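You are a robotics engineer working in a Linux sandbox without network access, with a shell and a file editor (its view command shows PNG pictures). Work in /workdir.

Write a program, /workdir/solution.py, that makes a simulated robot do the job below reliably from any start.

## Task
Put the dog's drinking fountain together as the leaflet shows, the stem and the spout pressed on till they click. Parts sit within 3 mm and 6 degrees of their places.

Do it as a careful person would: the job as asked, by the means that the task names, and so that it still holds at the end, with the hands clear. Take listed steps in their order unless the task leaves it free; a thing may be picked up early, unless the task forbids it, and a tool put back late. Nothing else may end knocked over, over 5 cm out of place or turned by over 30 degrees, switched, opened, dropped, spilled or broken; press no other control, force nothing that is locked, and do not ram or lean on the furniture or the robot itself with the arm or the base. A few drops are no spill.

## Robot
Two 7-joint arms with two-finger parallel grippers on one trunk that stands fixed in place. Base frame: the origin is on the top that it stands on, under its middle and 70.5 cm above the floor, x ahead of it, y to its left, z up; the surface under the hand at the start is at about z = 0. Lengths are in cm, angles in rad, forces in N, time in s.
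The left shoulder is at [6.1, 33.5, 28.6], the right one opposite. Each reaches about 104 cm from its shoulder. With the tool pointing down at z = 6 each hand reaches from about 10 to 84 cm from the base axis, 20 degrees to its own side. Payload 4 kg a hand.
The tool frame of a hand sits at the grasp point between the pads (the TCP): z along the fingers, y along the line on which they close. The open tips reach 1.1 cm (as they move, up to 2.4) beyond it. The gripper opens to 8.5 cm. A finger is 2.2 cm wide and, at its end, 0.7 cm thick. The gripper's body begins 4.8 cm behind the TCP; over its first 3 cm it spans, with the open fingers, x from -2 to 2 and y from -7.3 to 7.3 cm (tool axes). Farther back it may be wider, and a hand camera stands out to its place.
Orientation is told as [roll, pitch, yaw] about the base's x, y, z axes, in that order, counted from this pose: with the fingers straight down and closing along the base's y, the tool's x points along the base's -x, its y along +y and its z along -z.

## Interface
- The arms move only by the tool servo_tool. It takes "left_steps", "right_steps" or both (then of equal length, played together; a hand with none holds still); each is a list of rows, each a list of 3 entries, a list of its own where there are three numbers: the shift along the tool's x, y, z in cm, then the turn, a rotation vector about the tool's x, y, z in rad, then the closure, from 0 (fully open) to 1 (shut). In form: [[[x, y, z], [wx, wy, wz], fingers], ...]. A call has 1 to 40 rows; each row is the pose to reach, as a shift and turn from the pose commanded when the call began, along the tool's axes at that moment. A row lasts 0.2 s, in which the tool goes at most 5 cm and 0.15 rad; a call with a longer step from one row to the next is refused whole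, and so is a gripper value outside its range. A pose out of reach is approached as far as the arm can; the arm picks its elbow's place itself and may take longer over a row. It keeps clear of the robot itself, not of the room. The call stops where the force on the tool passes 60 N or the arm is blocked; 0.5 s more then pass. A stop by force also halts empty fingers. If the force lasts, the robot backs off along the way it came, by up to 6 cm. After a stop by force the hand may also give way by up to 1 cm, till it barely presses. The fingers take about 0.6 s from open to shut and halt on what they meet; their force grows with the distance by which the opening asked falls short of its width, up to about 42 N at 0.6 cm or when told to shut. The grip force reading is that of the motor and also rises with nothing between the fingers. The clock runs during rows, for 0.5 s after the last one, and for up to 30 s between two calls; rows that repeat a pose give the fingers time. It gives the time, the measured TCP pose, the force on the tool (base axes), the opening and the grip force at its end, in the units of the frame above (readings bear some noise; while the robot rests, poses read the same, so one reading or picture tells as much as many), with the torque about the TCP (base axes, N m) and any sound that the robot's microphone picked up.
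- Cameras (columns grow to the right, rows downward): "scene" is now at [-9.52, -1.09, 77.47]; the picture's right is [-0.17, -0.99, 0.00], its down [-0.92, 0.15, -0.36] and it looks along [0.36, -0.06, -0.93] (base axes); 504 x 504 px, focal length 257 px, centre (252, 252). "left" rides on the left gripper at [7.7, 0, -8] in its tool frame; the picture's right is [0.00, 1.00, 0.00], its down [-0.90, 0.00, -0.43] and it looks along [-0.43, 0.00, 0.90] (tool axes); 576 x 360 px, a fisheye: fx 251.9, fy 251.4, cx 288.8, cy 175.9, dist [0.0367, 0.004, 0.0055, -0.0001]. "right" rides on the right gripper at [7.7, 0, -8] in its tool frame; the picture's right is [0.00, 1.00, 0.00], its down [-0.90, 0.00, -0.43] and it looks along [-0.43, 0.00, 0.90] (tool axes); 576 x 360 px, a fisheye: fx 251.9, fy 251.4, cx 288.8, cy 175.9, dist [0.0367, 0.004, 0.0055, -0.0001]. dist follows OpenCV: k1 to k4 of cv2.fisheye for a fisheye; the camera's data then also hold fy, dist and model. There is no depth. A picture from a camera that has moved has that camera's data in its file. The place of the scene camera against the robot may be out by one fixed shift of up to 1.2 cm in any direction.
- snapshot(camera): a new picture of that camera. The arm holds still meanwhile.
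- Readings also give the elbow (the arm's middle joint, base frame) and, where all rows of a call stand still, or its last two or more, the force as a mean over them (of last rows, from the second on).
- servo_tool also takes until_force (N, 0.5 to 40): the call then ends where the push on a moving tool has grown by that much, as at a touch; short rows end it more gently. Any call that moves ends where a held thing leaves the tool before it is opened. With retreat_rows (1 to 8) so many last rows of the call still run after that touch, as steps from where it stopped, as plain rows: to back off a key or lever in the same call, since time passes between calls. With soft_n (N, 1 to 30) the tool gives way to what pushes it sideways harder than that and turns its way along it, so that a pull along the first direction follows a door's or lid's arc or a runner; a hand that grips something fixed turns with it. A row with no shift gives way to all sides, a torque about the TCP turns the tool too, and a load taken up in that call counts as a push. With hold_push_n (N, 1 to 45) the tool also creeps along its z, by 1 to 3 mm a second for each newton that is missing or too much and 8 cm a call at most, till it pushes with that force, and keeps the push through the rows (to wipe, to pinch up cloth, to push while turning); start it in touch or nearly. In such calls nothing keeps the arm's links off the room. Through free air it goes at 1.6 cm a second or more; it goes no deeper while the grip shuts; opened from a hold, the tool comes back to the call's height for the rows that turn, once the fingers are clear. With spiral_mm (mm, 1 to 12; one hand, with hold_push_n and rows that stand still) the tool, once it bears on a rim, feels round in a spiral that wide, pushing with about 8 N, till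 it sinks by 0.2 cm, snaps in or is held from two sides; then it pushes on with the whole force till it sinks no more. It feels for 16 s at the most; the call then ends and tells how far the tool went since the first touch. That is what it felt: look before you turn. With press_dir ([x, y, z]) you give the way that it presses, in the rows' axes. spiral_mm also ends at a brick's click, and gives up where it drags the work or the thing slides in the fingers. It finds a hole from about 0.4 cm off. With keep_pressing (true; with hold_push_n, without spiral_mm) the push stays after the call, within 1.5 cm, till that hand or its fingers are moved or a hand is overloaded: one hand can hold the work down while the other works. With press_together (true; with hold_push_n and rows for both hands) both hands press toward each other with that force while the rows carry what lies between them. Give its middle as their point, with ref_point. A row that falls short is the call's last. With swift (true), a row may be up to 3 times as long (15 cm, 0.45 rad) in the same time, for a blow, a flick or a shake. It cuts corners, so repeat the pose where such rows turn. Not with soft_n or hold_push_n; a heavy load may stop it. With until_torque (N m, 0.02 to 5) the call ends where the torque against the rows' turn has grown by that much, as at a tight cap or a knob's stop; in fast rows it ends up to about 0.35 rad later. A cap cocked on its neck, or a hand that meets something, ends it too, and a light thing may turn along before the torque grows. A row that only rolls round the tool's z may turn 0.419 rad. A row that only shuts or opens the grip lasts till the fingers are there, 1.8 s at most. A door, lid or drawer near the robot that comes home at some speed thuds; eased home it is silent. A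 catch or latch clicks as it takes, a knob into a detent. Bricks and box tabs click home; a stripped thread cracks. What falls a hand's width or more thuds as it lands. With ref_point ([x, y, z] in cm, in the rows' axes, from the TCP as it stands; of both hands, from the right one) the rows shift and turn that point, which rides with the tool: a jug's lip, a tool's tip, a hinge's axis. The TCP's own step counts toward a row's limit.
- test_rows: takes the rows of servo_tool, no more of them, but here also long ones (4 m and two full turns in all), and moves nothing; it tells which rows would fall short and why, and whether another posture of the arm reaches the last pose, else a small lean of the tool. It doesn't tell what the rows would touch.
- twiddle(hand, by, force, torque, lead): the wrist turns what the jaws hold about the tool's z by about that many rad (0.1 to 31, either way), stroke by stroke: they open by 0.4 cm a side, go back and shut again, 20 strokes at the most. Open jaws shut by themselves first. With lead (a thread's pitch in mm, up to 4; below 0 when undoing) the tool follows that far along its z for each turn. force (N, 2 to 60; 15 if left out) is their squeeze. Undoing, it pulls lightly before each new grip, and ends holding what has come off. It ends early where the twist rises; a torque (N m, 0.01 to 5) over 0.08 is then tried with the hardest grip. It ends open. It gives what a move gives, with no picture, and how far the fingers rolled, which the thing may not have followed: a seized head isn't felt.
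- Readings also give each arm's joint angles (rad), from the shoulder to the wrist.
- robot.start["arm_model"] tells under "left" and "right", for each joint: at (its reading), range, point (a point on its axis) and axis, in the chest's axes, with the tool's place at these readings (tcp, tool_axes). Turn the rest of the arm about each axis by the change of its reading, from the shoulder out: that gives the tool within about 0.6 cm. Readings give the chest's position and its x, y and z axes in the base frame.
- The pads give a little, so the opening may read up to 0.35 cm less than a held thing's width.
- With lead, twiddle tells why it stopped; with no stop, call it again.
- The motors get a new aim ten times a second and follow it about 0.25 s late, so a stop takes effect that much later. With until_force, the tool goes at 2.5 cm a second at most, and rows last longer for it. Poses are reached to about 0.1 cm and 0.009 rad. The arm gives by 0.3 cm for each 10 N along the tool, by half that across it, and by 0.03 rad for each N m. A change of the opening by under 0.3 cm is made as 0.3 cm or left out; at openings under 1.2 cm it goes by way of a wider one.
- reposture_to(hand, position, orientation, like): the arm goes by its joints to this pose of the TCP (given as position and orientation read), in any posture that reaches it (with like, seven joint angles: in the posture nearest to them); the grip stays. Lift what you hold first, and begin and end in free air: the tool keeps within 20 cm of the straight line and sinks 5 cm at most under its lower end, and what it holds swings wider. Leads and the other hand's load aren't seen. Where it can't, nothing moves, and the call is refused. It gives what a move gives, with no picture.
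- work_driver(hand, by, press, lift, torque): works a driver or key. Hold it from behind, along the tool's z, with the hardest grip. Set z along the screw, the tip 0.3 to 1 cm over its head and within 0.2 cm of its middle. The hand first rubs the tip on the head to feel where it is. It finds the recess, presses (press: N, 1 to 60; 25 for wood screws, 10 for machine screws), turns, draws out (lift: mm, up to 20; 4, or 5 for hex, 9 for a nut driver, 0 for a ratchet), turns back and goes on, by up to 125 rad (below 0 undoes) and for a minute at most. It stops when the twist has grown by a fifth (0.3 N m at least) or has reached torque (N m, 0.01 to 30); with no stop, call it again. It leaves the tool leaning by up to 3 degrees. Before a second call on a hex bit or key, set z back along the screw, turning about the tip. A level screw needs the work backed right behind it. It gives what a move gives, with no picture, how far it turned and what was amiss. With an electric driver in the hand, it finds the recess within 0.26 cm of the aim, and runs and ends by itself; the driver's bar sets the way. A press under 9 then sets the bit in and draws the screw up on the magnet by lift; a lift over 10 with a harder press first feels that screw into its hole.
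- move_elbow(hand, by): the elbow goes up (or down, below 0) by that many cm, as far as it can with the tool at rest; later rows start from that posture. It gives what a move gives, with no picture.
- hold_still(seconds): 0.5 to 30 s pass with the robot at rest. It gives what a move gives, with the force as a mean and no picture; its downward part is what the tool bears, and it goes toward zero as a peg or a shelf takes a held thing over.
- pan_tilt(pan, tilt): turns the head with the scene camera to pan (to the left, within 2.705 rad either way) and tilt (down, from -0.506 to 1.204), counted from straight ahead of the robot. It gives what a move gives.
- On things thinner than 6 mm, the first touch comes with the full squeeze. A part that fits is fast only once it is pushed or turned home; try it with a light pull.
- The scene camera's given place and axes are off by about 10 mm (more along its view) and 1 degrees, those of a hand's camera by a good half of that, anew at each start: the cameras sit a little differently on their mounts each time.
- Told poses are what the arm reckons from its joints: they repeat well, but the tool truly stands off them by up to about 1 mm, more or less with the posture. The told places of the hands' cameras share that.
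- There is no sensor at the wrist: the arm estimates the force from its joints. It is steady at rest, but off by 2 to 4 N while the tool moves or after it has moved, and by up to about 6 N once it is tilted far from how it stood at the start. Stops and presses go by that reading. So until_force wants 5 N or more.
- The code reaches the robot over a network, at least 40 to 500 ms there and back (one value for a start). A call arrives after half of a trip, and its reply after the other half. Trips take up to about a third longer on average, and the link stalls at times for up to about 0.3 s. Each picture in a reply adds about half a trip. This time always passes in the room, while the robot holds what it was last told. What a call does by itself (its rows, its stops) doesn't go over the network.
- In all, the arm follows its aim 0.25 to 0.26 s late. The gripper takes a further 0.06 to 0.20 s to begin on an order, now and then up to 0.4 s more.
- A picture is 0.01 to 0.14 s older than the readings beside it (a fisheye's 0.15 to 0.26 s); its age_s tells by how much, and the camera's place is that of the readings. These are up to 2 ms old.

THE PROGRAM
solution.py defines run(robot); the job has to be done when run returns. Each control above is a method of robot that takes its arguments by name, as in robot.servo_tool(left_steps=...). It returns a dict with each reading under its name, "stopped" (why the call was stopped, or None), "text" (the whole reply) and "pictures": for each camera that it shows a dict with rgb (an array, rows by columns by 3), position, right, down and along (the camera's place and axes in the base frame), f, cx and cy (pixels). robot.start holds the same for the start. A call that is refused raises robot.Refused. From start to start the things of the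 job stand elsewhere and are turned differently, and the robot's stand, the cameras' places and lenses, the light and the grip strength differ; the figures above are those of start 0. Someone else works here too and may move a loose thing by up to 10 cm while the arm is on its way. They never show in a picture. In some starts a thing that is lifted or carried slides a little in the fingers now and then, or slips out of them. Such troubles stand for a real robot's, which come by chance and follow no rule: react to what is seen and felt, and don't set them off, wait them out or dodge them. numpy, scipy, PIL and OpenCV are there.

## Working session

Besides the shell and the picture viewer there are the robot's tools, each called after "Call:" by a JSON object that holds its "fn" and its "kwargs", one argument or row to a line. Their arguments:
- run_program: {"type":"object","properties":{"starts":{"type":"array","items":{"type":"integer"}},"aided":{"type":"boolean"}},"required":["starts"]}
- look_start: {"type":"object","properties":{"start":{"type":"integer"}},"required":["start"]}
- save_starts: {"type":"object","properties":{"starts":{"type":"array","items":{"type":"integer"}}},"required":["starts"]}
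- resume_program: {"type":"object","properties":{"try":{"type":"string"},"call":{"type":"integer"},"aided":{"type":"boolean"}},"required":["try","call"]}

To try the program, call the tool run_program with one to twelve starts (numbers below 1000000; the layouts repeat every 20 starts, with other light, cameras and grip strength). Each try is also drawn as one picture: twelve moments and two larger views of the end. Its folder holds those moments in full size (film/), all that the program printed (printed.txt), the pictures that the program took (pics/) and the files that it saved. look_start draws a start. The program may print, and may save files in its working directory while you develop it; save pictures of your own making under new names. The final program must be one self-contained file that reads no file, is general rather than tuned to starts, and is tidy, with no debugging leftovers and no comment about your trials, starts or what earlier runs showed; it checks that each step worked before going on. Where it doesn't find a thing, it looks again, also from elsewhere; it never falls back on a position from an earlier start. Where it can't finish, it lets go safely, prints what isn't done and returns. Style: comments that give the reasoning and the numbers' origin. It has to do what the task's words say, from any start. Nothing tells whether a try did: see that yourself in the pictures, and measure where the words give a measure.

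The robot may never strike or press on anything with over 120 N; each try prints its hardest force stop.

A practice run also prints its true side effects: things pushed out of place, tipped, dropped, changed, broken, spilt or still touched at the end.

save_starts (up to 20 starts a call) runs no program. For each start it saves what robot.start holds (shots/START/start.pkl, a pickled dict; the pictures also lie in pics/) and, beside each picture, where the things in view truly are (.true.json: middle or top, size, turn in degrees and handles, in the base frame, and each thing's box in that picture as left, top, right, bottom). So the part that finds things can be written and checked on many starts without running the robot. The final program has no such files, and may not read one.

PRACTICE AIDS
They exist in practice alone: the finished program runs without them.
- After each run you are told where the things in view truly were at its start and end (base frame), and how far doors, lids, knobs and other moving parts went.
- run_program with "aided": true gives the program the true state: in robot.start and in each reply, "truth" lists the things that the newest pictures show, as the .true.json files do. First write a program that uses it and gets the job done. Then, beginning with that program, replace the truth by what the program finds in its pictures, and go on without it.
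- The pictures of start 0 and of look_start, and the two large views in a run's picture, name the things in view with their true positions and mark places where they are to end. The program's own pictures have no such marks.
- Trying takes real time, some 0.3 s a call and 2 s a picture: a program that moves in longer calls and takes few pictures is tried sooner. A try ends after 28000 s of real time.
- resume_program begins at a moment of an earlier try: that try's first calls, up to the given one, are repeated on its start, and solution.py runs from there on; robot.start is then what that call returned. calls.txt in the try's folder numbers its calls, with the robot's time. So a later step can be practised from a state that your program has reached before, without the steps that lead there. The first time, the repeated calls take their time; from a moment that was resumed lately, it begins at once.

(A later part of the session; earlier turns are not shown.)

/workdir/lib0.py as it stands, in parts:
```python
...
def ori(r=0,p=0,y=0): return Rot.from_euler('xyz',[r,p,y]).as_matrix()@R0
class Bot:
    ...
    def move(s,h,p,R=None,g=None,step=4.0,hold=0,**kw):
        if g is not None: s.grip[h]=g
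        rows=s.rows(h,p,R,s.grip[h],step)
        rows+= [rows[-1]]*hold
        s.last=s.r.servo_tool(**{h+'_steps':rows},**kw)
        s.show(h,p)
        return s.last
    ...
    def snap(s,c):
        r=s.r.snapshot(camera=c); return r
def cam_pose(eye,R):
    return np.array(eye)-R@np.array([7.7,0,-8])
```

Call:
{"fn": "run_program", "kwargs": {
  "starts": [0],
  "aided": true
}}

```text
start 0: the program ran to its end; ended at 34 s after 30 calls; force stops 0; side effects: none; picture: runs/002_start0/film.png
truly, at the start (base frame, cm): fountain basin middle [28.1, -7.3, 3.5], turned -78.0 degrees; fountain pump middle [23.7, 22.6, 2.7], turned -80.0 degrees; foam sleeve middle [22.1, 32.0, 1.6], turned -80.0 degrees; filter holder middle [32.3, 30.2, 1.9], turned -80.0 degrees; drinking dish middle [29.1, -44.3, 1.7], turned -97.0 degrees; carbon filter middle [26.3, -29.4, 1.5], turned -97.0 degrees; carbon filter middle [35.3, -30.5, 1.5], turned -97.0 degrees; riser stem middle [25.1, 14.7, 4.7], turned -80.0 degrees; fountain spout middle [35.0, 16.0, 2.0], turned -80.0 degrees; fountain leaflet middle [54.0, 18.0, 13.3], turned -90.0 degrees; pump tray middle [28.3, 25.4, 1.2], turned -80.0 degrees; filter tray middle [29.7, -39.4, 0.6], turned -97.0 degrees; coffee dripper middle [50.7, -67.8, 15.9], turned 170.0 degrees; coffee pad middle [40.0, -62.5, 1.8], turned 0.0 degrees; coffee pad middle [40.0, -62.5, 0.6], turned 0.0 degrees
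truly, at the end (base frame, cm): fountain basin middle [28.1, -7.3, 3.5], turned -78.0 degrees; fountain pump middle [23.7, 22.6, 2.7], turned -80.0 degrees; foam sleeve middle [22.1, 32.0, 1.6], turned -80.0 degrees; filter holder middle [32.3, 30.2, 1.9], turned -80.0 degrees; drinking dish middle [29.1, -44.3, 1.7], turned -97.0 degrees; carbon filter middle [26.3, -29.4, 1.5], turned -97.0 degrees; carbon filter middle [35.3, -30.5, 1.5], turned -97.0 degrees; riser stem middle [25.1, 14.7, 4.7], turned -80.0 degrees; fountain spout middle [35.0, 16.0, 2.0], turned -80.0 degrees; filter tray middle [29.7, -39.4, 0.6], turned -97.0 degrees; fountain leaflet middle [54.0, 18.0, 13.3], turned -90.0 degrees; coffee dripper middle [50.7, -67.8, 15.9], turned 170.0 degrees; pump tray middle [28.3, 25.4, 1.2], turned -80.0 degrees; coffee pad middle [40.0, -62.5, 1.8], turned 0.0 degrees; coffee pad middle [40.0, -62.5, 0.6], turned 0.0 degrees
-0.7, -1.9, 0.1] w 8.53 0.0 None ["left joints allow a turn about the tool's z of: [1.396, -6.283]"] []
5.2 left to [51.87 13.   29.75] at [51.83, 13.1, 29.72] [-0.002, -0.606, -0.002] F [-0.7, -2.4, 0.1] w 8.53 0.0 None ["left joints allow a turn about the tool's z of: [1.396, -5.236]"] []
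6.9 left to [51.87 23.   29.75] at [51.78, 22.97, 29.76] [0.0, -0.607, 0.005] F [-0.1, -1.7, -1.0] w 8.53 0.0 None ["left joints allow a turn about the tool's z of: [0.698, -5.585]"] []
8.7 left to [51.87 32.   29.75] at [51.89, 32.02, 29.78] [0.002, -0.599, -0.004] F [-0.2, -1.6, 0.7] w 8.53 0.1 None ["left joints allow a turn about the tool's z of: [0.0, -6.109]"] []
10.5 left to [46.87 32.   21.75] at [46.78, 31.89, 21.68] [0.002, -0.597, 0.006] F [-0.3, -1.4, -0.3] w 8.53 0.1 None ["left joints allow a turn about the tool's z of: [1.222, -6.283]"] []
12.7 left to [46.87 23.   21.75] at [46.89, 23.03, 21.83] [0.003, -0.595, -0.001] F [-0.7, -1.6, 0.5] w 8.53 0.0 None ["left joints allow a turn about the tool's z of: [1.047, -6.283]"] []
15.2 left to [46.87 13.   21.75] at [46.9, 13.07, 21.75] [-0.002, -0.604, 0.0] F [0.0, -2.2, 0.3] w 8.53 0.0 None ["left joints allow a turn about the tool's z of: [1.396, -6.283]"] []
16.9 left to [46.87  4.   21.75] at [46.78, 3.9, 21.8] [-0.002, -0.604, 0.0] F [0.6, -1.7, -0.4] w 8.53 0.1 None ["left joints allow a turn about the tool's z of: [1.571, -6.283]"] []
18.4 left to [42.87  4.   15.75] at [42.84, 4.16, 15.79] [0.0, -0.597, -0.003] F [-0.1, -2.0, 0.2] w 8.53 0.1 None ["left joints allow a turn about the tool's z of: [1.92, -6.283]"] []
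21.0 left to [42.87 13.   15.75] at [42.9, 12.88, 15.72] [0.0, -0.595, -0.002] F [0.3, -1.0, 0.0] w 8.53 0.1 None ["left joints allow a turn about the tool's z of: [1.92, -6.283]"] []
22.9 left to [42.87 23.   15.75] at [42.79, 23.06, 15.72] [-0.002, -0.602, 0.0] F [0.7, -1.3, -0.6] w 8.53 0.1 None ["left joints allow a turn about the tool's z of: [3.316, -3.84]"] []
26.7 left to [42.87 32.   15.75] at [43.02, 31.92, 15.86] [0.0, -0.595, 0.005] F [-0.3, -2.6, 0.6] w 8.53 0.0 None ["left joints allow a turn about the tool's z of: [1.745, -4.363]"] []
29.4 left to [32 20 28] at [31.75, 19.98, 27.84] [0.0, -0.007, 0.0] F [1.6, -1.6, 0.1] w 8.53 0.1 None ["left joints allow a turn about the tool's z of: [1.745, -5.585]"] []
32.9 left to [32 -7 28] at [32.02, -6.9, 27.95] [0.0, -0.003, 0.0] F [0.3, -0.8, -0.9] w 8.53 0.0 None ["left joints allow a turn about the tool's z of: [1.745, -5.236]"] []
```

```bash
cd /workdir; ls runs/002_start0 runs/002_start0/pics; head -c 6000 runs/002_start0/printed.txt | tail -c 3500; cat runs/002_start0/calls.txt | head
```

```text
runs/002_start0:
calls.txt
film
film.png
pics
printed.txt
solution.py

runs/002_start0/pics:
000_left.json
000_left.png
000_right.json
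000_right.png
000_scene.json
000_scene.png
002_left.json
002_left.png
004_left.json
004_left.png
007_left.json
007_left.png
009_left.json
009_left.png
011_left.json
011_left.png
014_left.json
014_left.png
016_left.json
016_left.png
018_left.json
018_left.png
021_left.json
021_left.png
023_left.json
023_left.png
025_left.json
025_left.png
028_left.json
028_left.png
030_left.json
030_left.png
033_left.json
033_left.png
035_left.json
035_left.png
 'centre': [28.3, 25.4, 1.2], 'size': [30.0, 22.0, 2.4], 'yaw': -80.0, 'tilt': 0, 'foot_top_z': [0.0, 2.4]}, {'name': 'filter tray', 'centre': [29.7, -39.4, 0.6], 'size': [30.0, 22.0, 1.2], 'yaw': -97.0, 'tilt': 0, 'foot_top_z': [0.0, 1.2]}, {'name': 'coffee dripper', 'centre': [50.7, -67.8, 15.9], 'size': [14.3, 11.3, 8.6], 'yaw': 170.0, 'tilt': 0, 'foot_top_z': [11.6, 20.2], 'handles': [[44.4, -66.7, 16.6]]}, {'name': 'coffee pad', 'centre': [40.0, -62.5, 1.8], 'size': [3.9, 3.9, 1.2], 'yaw': 0.0, 'tilt': 0, 'foot_top_z': [1.2, 2.4]}, {'name': 'coffee pad', 'centre': [40.0, -62.5, 0.6], 'size': [3.9, 3.9, 1.2], 'yaw': 0.0, 'tilt': 0, 'foot_top_z': [0.0, 1.2]}]
1.3 left to [36 14 32] at [35.97, 13.99, 31.98] [-0.002, -0.002, -0.002] F [1.0, -1.3, 0.0] w 8.53 0.1 None ["left joints allow a turn about the tool's z of: [0.524, -5.585]"] []
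dict_keys(['stopped', 'text', 'taken', 'truth', 'pictures']) taken
3.4 left to [51.87  4.   29.75] at [51.94, 3.99, 29.74] [0.002, -0.592, -0.002] F [-0.7, -1.9, 0.1] w 8.53 0.0 None ["left joints allow a turn about the tool's z of: [1.396, -6.283]"] []
5.2 left to [51.87 13.   29.75] at [51.83, 13.1, 29.72] [-0.002, -0.606, -0.002] F [-0.7, -2.4, 0.1] w 8.53 0.0 None ["left joints allow a turn about the tool's z of: [1.396, -5.236]"] []
6.9 left to [51.87 23.   29.75] at [51.78, 22.97, 29.76] [0.0, -0.607, 0.005] F [-0.1, -1.7, -1.0] w 8.53 0.0 None ["left joints allow a turn about the tool's z of: [0.698, -5.585]"] []
8.7 left to [51.87 32.   29.75] at [51.89, 32.02, 29.78] [0.002, -0.599, -0.004] F [-0.2, -1.6, 0.7] w 8.53 0.1 None ["left joints allow a turn about the tool's z of: [0.0, -6.109]"] []
10.5 left to [46.87 32.   21.75] at [46.78, 31.89, 21.68] [0.002, -0.597, 0.006] F [-0.3, -1.4, -0.3] w 8.53 0.1 None ["left joints allow a turn about the tool's z of: [1.222, -6.283]"] []
12.7 left to [46.87 23.   21.75] at [46.89, 23.03, 21.83] [0.003, -0.595, -0.001] F [-0.7, -1.6, 0.5] w 8.53 0.0 None ["left joints allow a turn about the tool's z of: [1.047, -6.283]"] []
15.2 left to [46.87 13.   21.75] at [46.9, 13.07, 21.75] [-0.002, -0.604, 0.0] F [0.0, -2.2, 0.3] w 8.53 0.0 None ["left joints allow a turn about the tool's z of: [1.396, -6.283]"] []
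16.9 left to [46.87  4.   21.75] at [46.78, 3.9, 21.8] [-0.002, -0.604, 0.0] F [0.6, -1.7, -0.4] w 8.53 0.1 None ["left joints allow a turn about the tool's z of: [1.571, -6.283]"] []
18.4 left to [42.87  4.   15.75] at [42.84, 4.16, 15.79] [0.0, -0.597, -0.003] F [-0.1, -2.0, 0.2] w 8.53 0.1 None ["left joints allow a turn about the tool's z of: [1.92, -6.283]"] []
21.0 left to [42.87 13.   15.75] at [42.9, 12.88, 15.72] [0.0, -0.595, -0.002] F [0.3, -1.0, 0.0] w 8.53 0.1 None ["left joints allow a turn about the tool's z of: [1.92, -6.283]"] []
22.9 left to [42.87 23.   15.75] at [42.79, 23.06, 15.72] [-0.002, -0.602, 0.0] F [0.7, -1.3, -0.6] w 8.53 0.1 None ["left joints allow a turn about the tool's z of: [3.316, -3.84]"] []
26.7 left to [42.87 32.   15.75] at [43.02, 31.92, 15.86] [0.0, -0.595, 0.005] F [-0.3, -2.6, 0.6] w 8.53 0.0 None ["left joints allow a turn about the tool's z of: [1.745, -4.363]"] []
29.4 left to [32 20 28] at [31.75, 19.98, 27.84] [0.0, -0.007, 0.0] F [1.6, -1.6, 0.1] w 8.53 0.1 None ["left joints allow a turn about the tool's z of: [1.745, -5.585]"] []
32.9 left to [32 -7 28] at [32.02, -6.9, 27.95] [0.0, -0.003, 0.0] F [0.3, -0.8, -0.9] w 8.53 0.0 None ["left joints allow a turn about the tool's z of: [1.745, -5.236]"] []
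1 1.3 s servo_tool
2 1.5 s snapshot
3 3.4 s servo_tool
4 3.7 s snapshot
5 5.2 s servo_tool
6 5.5 s snapshot
7 6.9 s servo_tool
8 7.2 s snapshot
9 8.7 s servo_tool
10 8.9 s snapshot
```

```bash
cd /workdir; cat > mont.py <<'EOF'
import sys
from PIL import Image, ImageDraw
def mont(files,out,cols=2,scale=1.0,rot=True,crop=None):
    ims=[]
    for f in files:
        im=Image.open(f).convert('RGB')
        if crop: im=im.crop(crop)
        if rot and 'scene' not in f and 'film' not in f: im=im.rotate(180)
        im=im.resize((int(im.width*scale),int(im.height*scale)),Image.LANCZOS)
        ImageDraw.Draw(im).text((3,3),f.split('/')[-1],fill=(255,255,0))
        ims.append(im)
    w=max(i.width for i in ims);h=max(i.height for i in ims)
    W=Image.new('RGB',(w*cols,h*((len(ims)+cols-1)//cols)))
    for k,i in enumerate(ims): W.paste(i,((k%cols)*w,(k//cols)*h))
    W.save(out)
if __name__=='__main__':
    mont(sys.argv[4:],sys.argv[1],int(sys.argv[2]),float(sys.argv[3]))
EOF
P=runs/002_start0/pics; python3 mont.py v/a.png 2 1.6 $P/011_left.png $P/009_left.png $P/007_left.png $P/004_left.png;  python3 mont.py v/b.png 2 1.6 $P/014_left.png $P/016_left.png $P/018_left.png $P/021_left.png; python3 mont.py v/c.png 2 1.6 $P/028_left.png $P/025_left.png $P/033_left.png $P/035_left.png
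```

```text
(no output)
```

View /workdir/v/a.png

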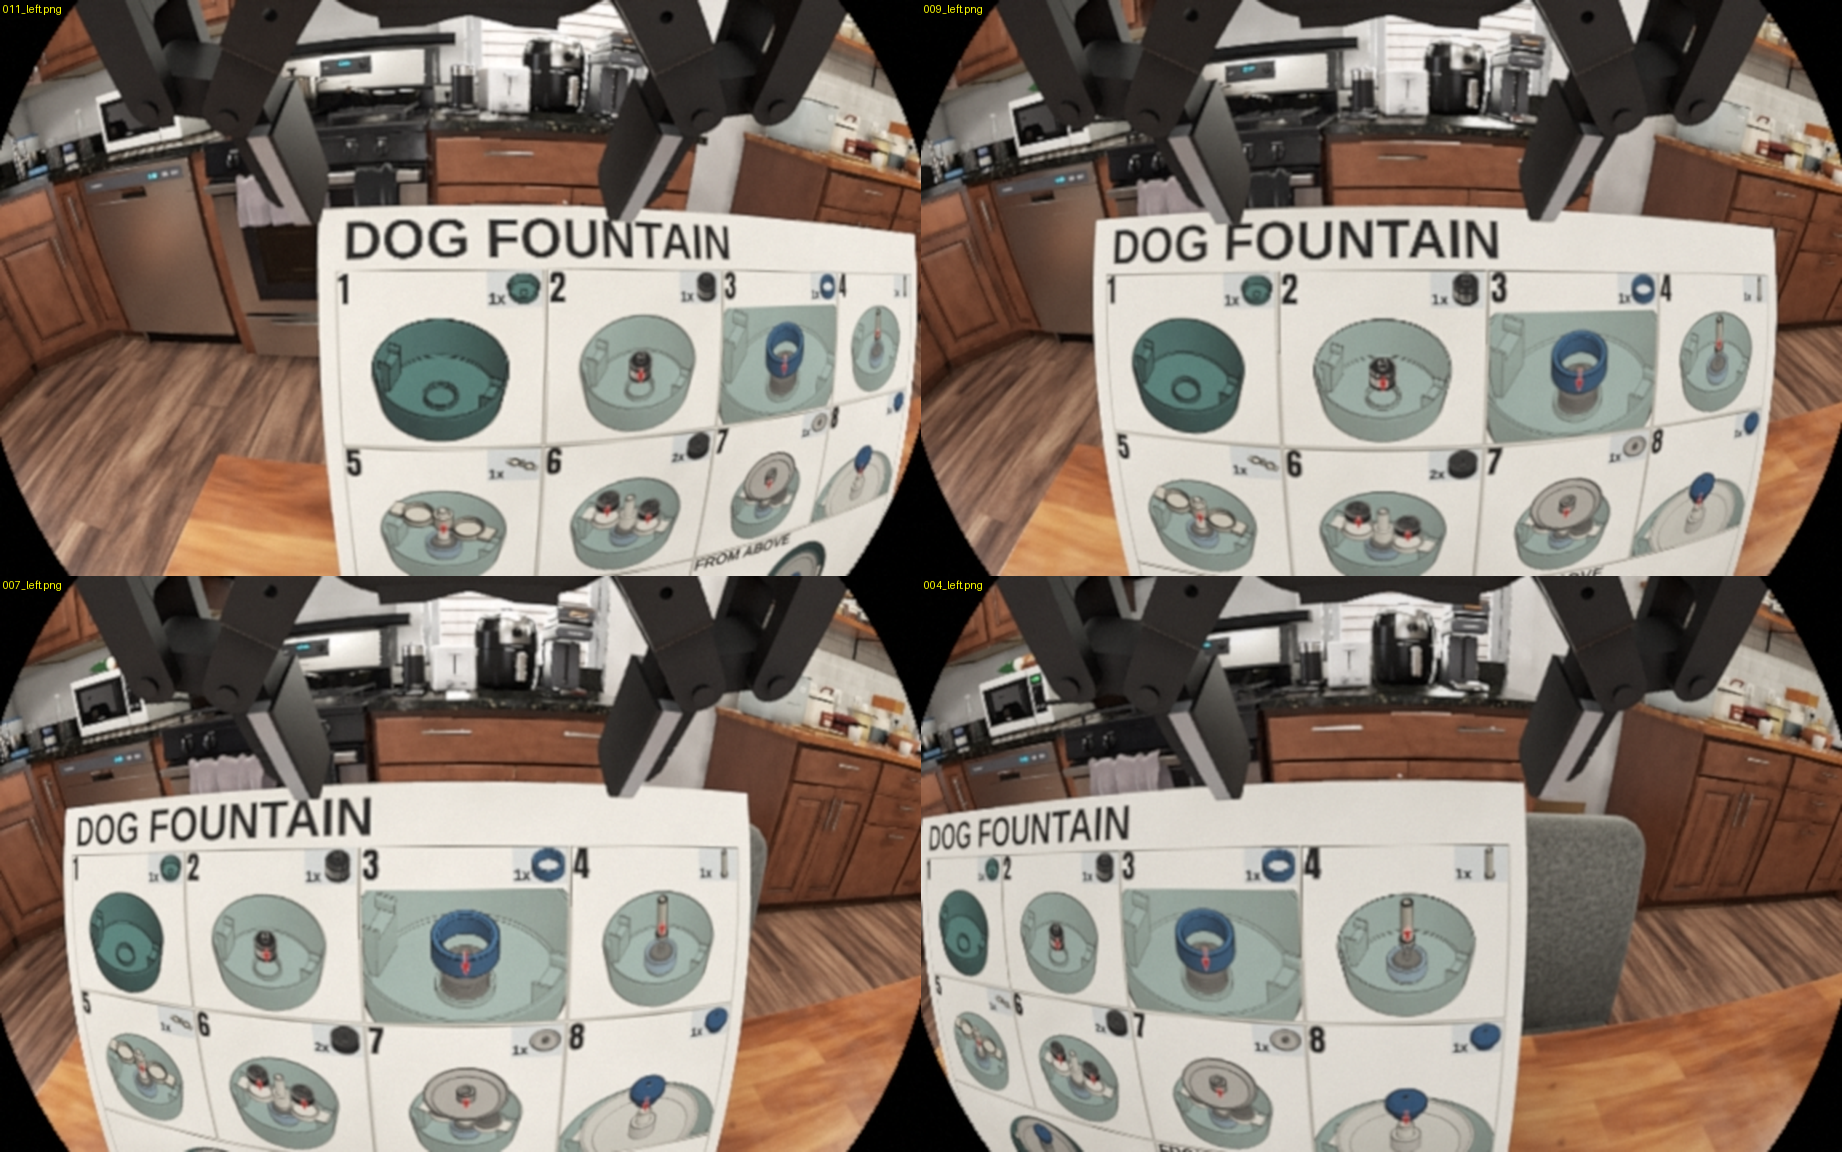

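View /workdir/v/c.png

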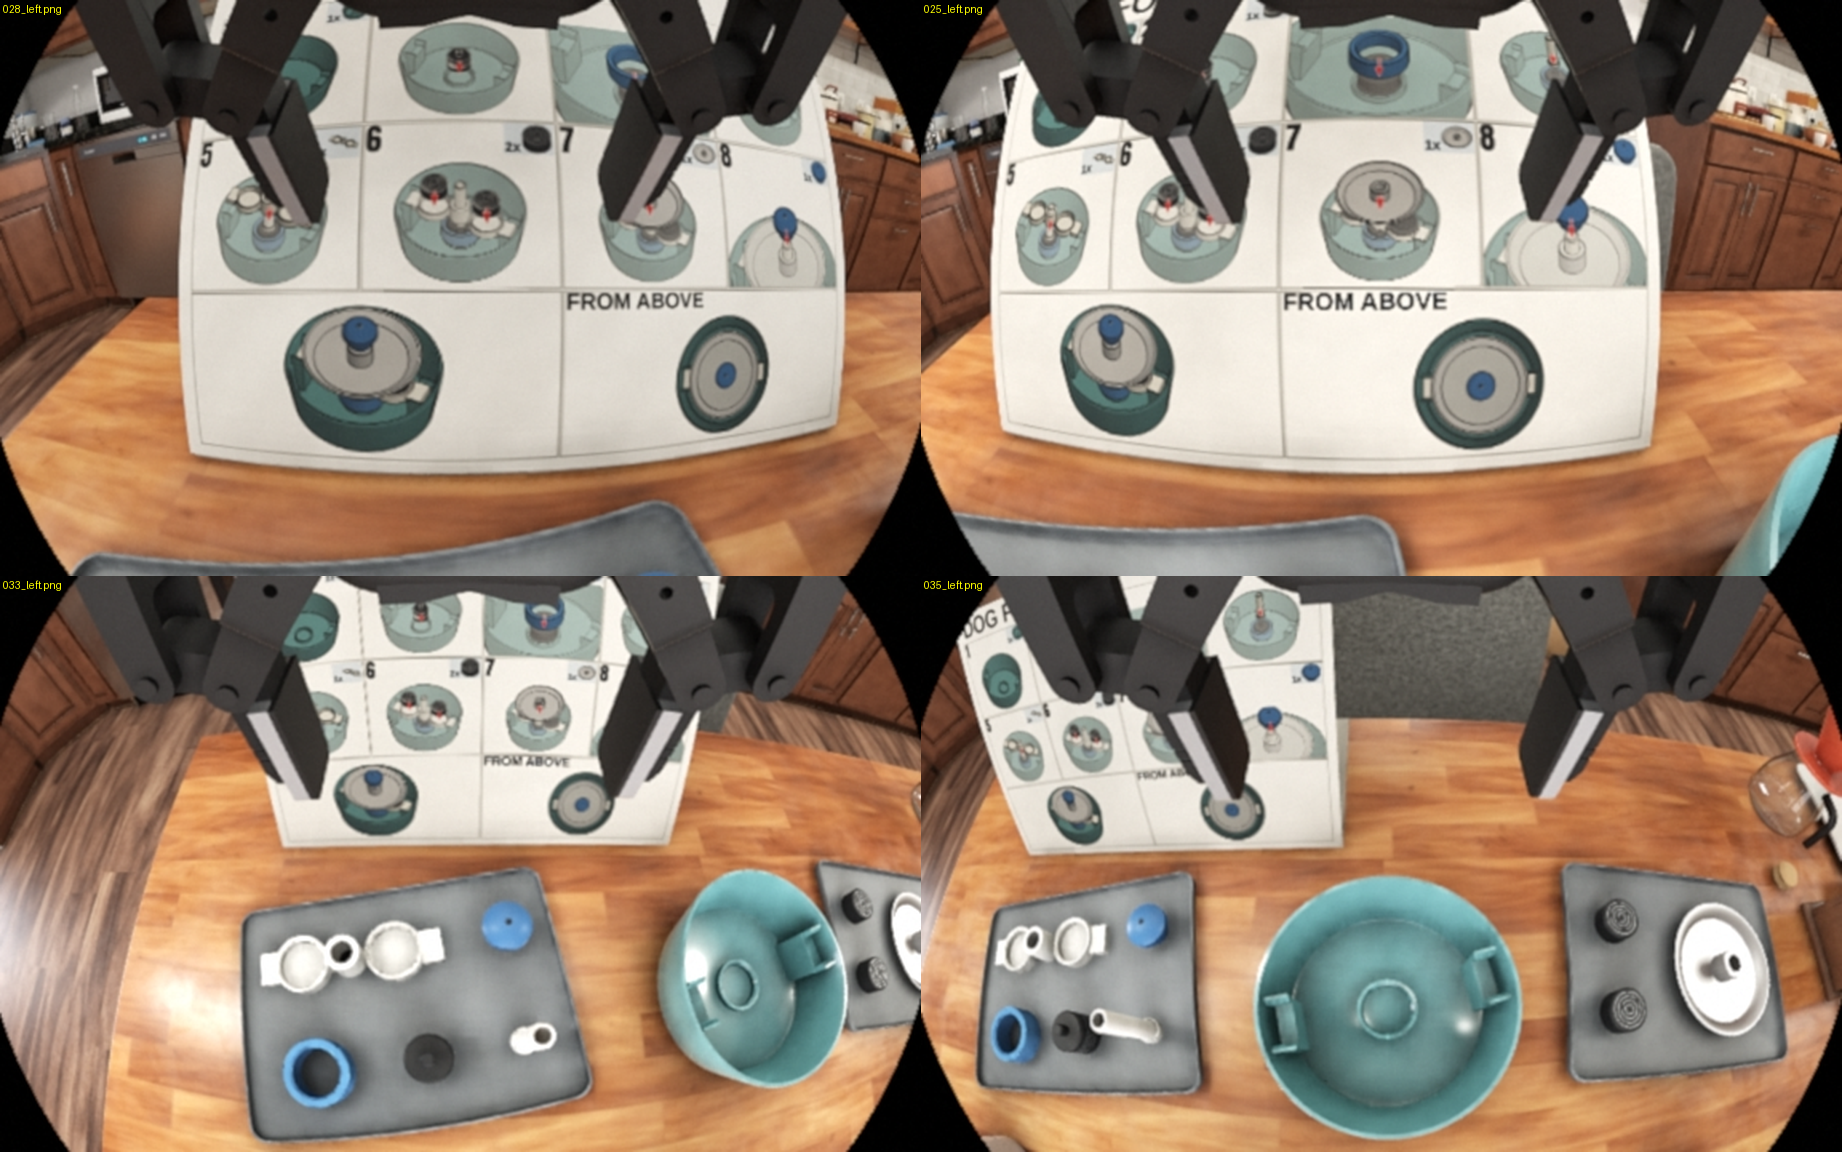

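```bash
cd /workdir; cat lib0.py > solution.py; cat >> solution.py <<'EOF'
def look(b,h,target,dist,elev,az,off=0.22):
    # camera looks at target from elevation elev (from vertical), azimuth az
    R=Rot.from_euler('z',az).as_matrix()@ori(0,-(elev+off-0.445),0)
    d=Rot.from_euler('z',az).apply([np.sin(elev),0,-np.cos(elev)])
    p=cam_pose(np.array(target)-d*dist,R)
    print('look',target,p)
    b.move(h,p,R); b.snap(h)
def run(robot):
    b=Bot(robot)
    b.move('left',[34,14,30],ori())
    look(b,'left',[23.7,22.6,2.7],15,0.1,0)
    look(b,'left',[23.7,22.6,2.7],14,0.9,0)
    look(b,'left',[23.7,22.6,3.7],14,1.2,0)
    look(b,'left',[22.1,32,1.6],14,1.1,0)
    look(b,'left',[22.1,32,1.6],15,0.0,0)
    look(b,'left',[32.3,30.2,1.9],15,0.0,0)
    look(b,'left',[32.3,30.2,1.9],15,0.9,0.17)
    b.move('left',[32,22,20],ori())
    look(b,'left',[35,16,2],15,0.0,0)
    look(b,'left',[25.1,14.7,4.7],17,0.0,0)
    look(b,'left',[25.1,14.7,6],16,1.1,0)
    b.move('left',[30,14,22],ori())
    look(b,'left',[28.1,-7.3,2],19,0.0,0)
    look(b,'left',[28.1,-7.3,3],19,0.7,0)
    look(b,'left',[29,-13,3],19,0.7,-1.2)
    b.move('left',[30,14,28],ori())
    b.move('right',[32,-30,26],ori())
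    look(b,'right',[26.3,-29.4,1.5],14,0.0,0)
    look(b,'right',[26.3,-29.4,1.5],14,1.1,0)
    look(b,'right',[29.1,-44.3,1.7],16,0.0,0)
    look(b,'right',[29.1,-44.3,1.7],18,0.7,0)
    look(b,'right',[29.1,-44.3,1.7],18,1.2,0)
    b.move('right',[32,-30,26],ori())
    look(b,'right',[27,0,3],19,0.7,1.2)
EOF
```

```text
(no output)
```

Call:
{"fn": "run_program", "kwargs": {
  "starts": [0],
  "aided": true
}}

```text
start 0: the program ran to its end; ended at 56 s after 44 calls; force stops 0; side effects: none; picture: runs/003_start0/film.png
truly, at the start (base frame, cm): fountain basin middle [28.1, -7.3, 3.5], turned -78.0 degrees; fountain pump middle [23.7, 22.6, 2.7], turned -80.0 degrees; foam sleeve middle [22.1, 32.0, 1.6], turned -80.0 degrees; filter holder middle [32.3, 30.2, 1.9], turned -80.0 degrees; drinking dish middle [29.1, -44.3, 1.7], turned -97.0 degrees; carbon filter middle [26.3, -29.4, 1.5], turned -97.0 degrees; carbon filter middle [35.3, -30.5, 1.5], turned -97.0 degrees; riser stem middle [25.1, 14.7, 4.7], turned -80.0 degrees; fountain spout middle [35.0, 16.0, 2.0], turned -80.0 degrees; fountain leaflet middle [54.0, 18.0, 13.3], turned -90.0 degrees; pump tray middle [28.3, 25.4, 1.2], turned -80.0 degrees; filter tray middle [29.7, -39.4, 0.6], turned -97.0 degrees; coffee dripper middle [50.7, -67.8, 15.9], turned 170.0 degrees; coffee pad middle [40.0, -62.5, 1.8], turned 0.0 degrees; coffee pad middle [40.0, -62.5, 0.6], turned 0.0 degrees
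truly, at the end (base frame, cm): fountain basin middle [28.1, -7.3, 3.5], turned -78.0 degrees; fountain pump middle [23.7, 22.6, 2.7], turned -80.0 degrees; foam sleeve middle [22.1, 32.0, 1.6], turned -80.0 degrees; filter holder middle [32.3, 30.2, 1.9], turned -80.0 degrees; drinking dish middle [29.1, -44.3, 1.7], turned -97.0 degrees; carbon filter middle [26.3, -29.4, 1.5], turned -97.0 degrees; carbon filter middle [35.3, -30.5, 1.5], turned -97.0 degrees; riser stem middle [25.1, 14.7, 4.7], turned -80.0 degrees; fountain spout middle [35.0, 16.0, 2.0], turned -80.0 degrees; pump tray middle [28.3, 25.4, 1.2], turned -80.0 degrees; fountain leaflet middle [54.0, 18.0, 13.3], turned -90.0 degrees; filter tray middle [29.7, -39.4, 0.6], turned -97.0 degrees
truly, parts that move: coffee mill drawer slides from 0 (shut) to 75 (open) mm: 0 at the start, 0 to 0 on the way, 0 at the end
 [29.93, 13.91, 28.08] [-0.002, 0.005, 0.005] F [0.2, -1.0, 0.9] w 8.53 0.1 None ["left joints allow a turn about the tool's z of: [1.92, -5.411]"] []
40.6 right to [ 32 -30  26] at [31.94, -30.04, 26.03] [-0.002, -0.007, -0.002] F [0.5, 0.8, -0.7] w 8.53 0.1 None ["right joints allow a turn about the tool's z of: [6.109, -1.571]"] []
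look [26.3, -29.4, 1.5] [ 32.02106373 -29.4          5.98372816]
42.6 right to [ 32.02 -29.4    5.98] at [31.92, -29.29, 5.94] [0.002, 0.232, 0.005] F [-0.1, 0.0, 0.3] w 8.53 0.0 None ["right joints allow a turn about the tool's z of: [6.283, -1.571]"] []
look [26.3, -29.4, 1.5] [ 24.89912078 -29.4          8.6324558 ]
44.4 right to [ 24.9  -29.4    8.63] at [29.91, -29.37, 6.73] [0.0, -0.082, 0.003] F [0.9, -1.5, -0.9] w 8.53 0.0 None ['right hand out of reach, approached as far as the arm can: row 3 (row 3: joint 4 at its end (1 is at the shoulder); short by 0.7 cm and 0.105 rad)', "right joints allow a turn about the tool's z of: [5.061, -1.571]"] []
look [29.1, -44.3, 1.7] [ 34.82106373 -44.3          8.18372816]
46.6 right to [ 34.82 -44.3    8.18] at [34.88, -44.3, 8.16] [0.005, 0.228, -0.002] F [0.0, 1.0, -0.1] w 8.53 0.0 None ["right joints allow a turn about the tool's z of: [6.283, -1.047]"] []
look [29.1, -44.3, 1.7] [ 28.01034316 -44.3         11.87432364]
48.8 right to [ 28.01 -44.3   11.87] at [30.2, -44.26, 10.7] [-0.002, -0.246, -0.002] F [0.8, -0.7, 0.3] w 8.53 0.1 None ['right hand out of reach, approached as far as the arm can: row 5 (row 5: joint 4 at its end (1 is at the shoulder); short by 1.2 cm and 0.105 rad)', "right joints allow a turn about the tool's z of: [6.283, -0.873]"] []
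look [29.1, -44.3, 1.7] [ 23.26590557 -44.3         10.10639969]
50.2 right to [ 23.27 -44.3   10.11] at [30.31, -44.34, 10.75] [-0.001, -0.253, -0.001] F [0.9, -1.2, -0.2] w 8.53 0.1 None ['right hand out of reach, approached as far as the arm can: row 1 (row 1: joint 4 at its end (1 is at the shoulder); short by 1.2 cm and 0.122 rad)', "right joints allow a turn about the tool's z of: [6.283, -0.873]"] []
52.6 right to [ 32 -30  26] at [31.9, -30.01, 26.09] [0.002, 0.0, -0.002] F [0.2, -0.7, -0.5] w 8.53 0.1 None ["right joints allow a turn about the tool's z of: [6.109, -1.571]"] []
look [27, 0, 3] [26.37171712 -1.61603883 13.93916583]
55.7 right to [26.37 -1.62 13.94] at [26.27, -1.65, 13.88] [0.004, -0.475, 1.201] F [1.3, -0.6, -1.1] w 8.53 0.1 None ["right joints allow a turn about the tool's z of: [6.283, -1.047]"] []
```

```bash
cd /workdir; P=runs/003_start0/pics; grep -v "^look" runs/003_start0/printed.txt | cut -c1-260 | head -20; F=($(ls $P/*.png | tail -n +4)); echo ${F[@]}; python3 mont.py v/a.png 2 1.6 ${F[@]:0:6}; python3 mont.py v/b.png 2 1.6 ${F[@]:6:6};  python3 mont.py v/c.png 2 1.6 ${F[@]:13:6}
```

```text
1.4 left to [34 14 30] at [33.97, 14.02, 29.98] [0.0, 0.0, -0.002] F [0.6, -1.2, -0.3] w 8.53 0.0 None ["left joints allow a turn about the tool's z of: [0.524, -5.585]"] []
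3.4 left to [28.85 22.6   8.73] at [28.79, 22.5, 8.65] [-0.002, 0.124, 0.004] F [0.0, -1.8, 0.2] w 8.53 0.1 None ["left joints allow a turn about the tool's z of: [1.92, -6.283]"] []
5.9 left to [23.74 22.6   9.97] at [27.45, 22.6, 9.16] [0.0, -0.103, -0.002] F [0.2, -1.4, 0.3] w 8.53 0.1 None ['left hand out of reach, approached as far as the arm can: row 3 (row 3: joint 4 at its end (1 is at the shoulder); short by 1.1 cm and 0.175 rad)'
7.3 left to [21.59 22.6  10.66] at [27.45, 22.61, 9.17] [0.0, -0.103, -0.002] F [0.2, -1.4, 0.2] w 8.53 0.0 None ['left hand out of reach, approached as far as the arm can: row 1 (row 1: joint 4 at its end (1 is at the shoulder); short by 0.9 cm and 0.122 rad)
8.7 left to [20.7  32.    8.73] at [27.45, 22.61, 9.16] [0.0, -0.103, -0.002] F [0.1, -1.6, 0.1] w 8.53 0.0 None ['left hand out of reach, approached as far as the arm can: row 1 (row 1: joint 4 at its end (1 is at the shoulder); short by 1.9 cm and 0.122 rad)
10.6 left to [27.82 32.    7.08] at [27.8, 32.01, 7.11] [-0.005, 0.22, 0.0] F [0.3, -0.8, -0.2] w 8.53 0.1 None ["left joints allow a turn about the tool's z of: [1.745, -6.283]"] []
12.3 left to [38.02 30.2   7.38] at [38.09, 30.16, 7.33] [0.005, 0.23, 0.004] F [-0.8, -1.0, 0.2] w 8.53 0.1 None ["left joints allow a turn about the tool's z of: [1.396, -6.283]"] []
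14.6 left to [31.57 30.07  9.79] at [34.6, 30.1, 8.66] [0.024, -0.243, 0.082] F [-0.1, -0.7, -1.1] w 8.53 0.0 None ['left hand out of reach, approached as far as the arm can: row 4 (row 4: joint 4 at its end (1 is at the shoulder); short by 0.4 cm and 0.052 ra
17.3 left to [32 22 20] at [32.03, 22.05, 20.02] [-0.004, -0.004, -0.002] F [-0.2, -1.6, -0.6] w 8.53 0.1 None ["left joints allow a turn about the tool's z of: [1.92, -5.76]"] []
19.9 left to [40.72 16.    7.48] at [40.74, 16.08, 7.48] [0.003, 0.225, 0.004] F [0.4, -0.4, -0.8] w 8.53 0.1 None ["left joints allow a turn about the tool's z of: [1.396, -6.283]"] []
22.4 left to [30.82 14.7  12.18] at [30.81, 14.64, 12.16] [-0.002, 0.23, 0.002] F [0.3, -0.1, 0.7] w 8.53 0.0 None ["left joints allow a turn about the tool's z of: [1.92, -6.283]"] []
25.2 left to [21.92 14.7  14.04] at [25.8, 14.73, 13.24] [0.0, -0.396, 0.0] F [0.0, -2.3, 0.2] w 8.53 0.0 None ['left hand out of reach, approached as far as the arm can: row 5 (row 5: joint 4 at its end (1 is at the shoulder); short by 0.5 cm and 0.052 rad)',
28.0 left to [30 14 22] at [29.96, 13.94, 22.01] [-0.001, -0.003, -0.002] F [0.2, -0.6, 0.1] w 8.53 0.1 None ["left joints allow a turn about the tool's z of: [2.094, -5.411]"] []
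30.3 left to [33.82 -7.3  11.48] at [33.8, -7.37, 11.46] [0.0, 0.223, -0.002] F [-0.8, 0.1, -0.8] w 8.53 0.0 None ["left joints allow a turn about the tool's z of: [1.571, -6.109]"] []
32.7 left to [26.37 -7.3  13.94] at [26.4, -7.19, 13.9] [0.0, -0.475, 0.0] F [-0.1, -1.1, -1.2] w 8.53 0.2 None ["left joints allow a turn about the tool's z of: [2.269, -5.061]"] []
35.7 left to [ 28.37 -11.38  13.94] at [28.35, -11.39, 13.96] [0.002, -0.478, -1.203] F [0.9, -1.5, 0.8] w 8.53 0.1 None ["left joints allow a turn about the tool's z of: [1.047, -6.283]"] []
39.0 left to [30 14 28] at [29.93, 13.91, 28.08] [-0.002, 0.005, 0.005] F [0.2, -1.0, 0.9] w 8.53 0.1 None ["left joints allow a turn about the tool's z of: [1.92, -5.411]"] []
40.6 right to [ 32 -30  26] at [31.94, -30.04, 26.03] [-0.002, -0.007, -0.002] F [0.5, 0.8, -0.7] w 8.53 0.1 None ["right joints allow a turn about the tool's z of: [6.109, -1.571]"] []
42.6 right to [ 32.02 -29.4    5.98] at [31.92, -29.29, 5.94] [0.002, 0.232, 0.005] F [-0.1, 0.0, 0.3] w 8.53 0.0 None ["right joints allow a turn about the tool's z of: [6.283, -1.571]"] []
44.4 right to [ 24.9  -29.4    8.63] at [29.91, -29.37, 6.73] [0.0, -0.082, 0.003] F [0.9, -1.5, -0.9] w 8.53 0.0 None ['right hand out of reach, approached as far as the arm can: row 3 (row 3: joint 4 at its end (1 is at the shoulder); short by 0.7 cm and 0.1
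runs/003_start0/pics/003_left.png runs/003_start0/pics/006_left.png runs/003_start0/pics/008_left.png runs/003_start0/pics/010_left.png runs/003_start0/pics/012_left.png runs/003_start0/pics/015_left.png runs/003_start0/pics/017_left.png runs/003_start0/pics/021_left.png runs/003_start0/pics/024_left.png runs/003_start0/pics/026_left.png runs/003_start0/pics/030_left.png runs/003_start0/pics/032_left.png runs/003_start0/pics/035_left.png runs/003_start0/pics/040_right.png runs/003_start0/pics/042_right.png runs/003_start0/pics/044_right.png runs/003_start0/pics/047_right.png runs/003_start0/pics/049_right.png runs/003_start0/pics/053_right.png
```

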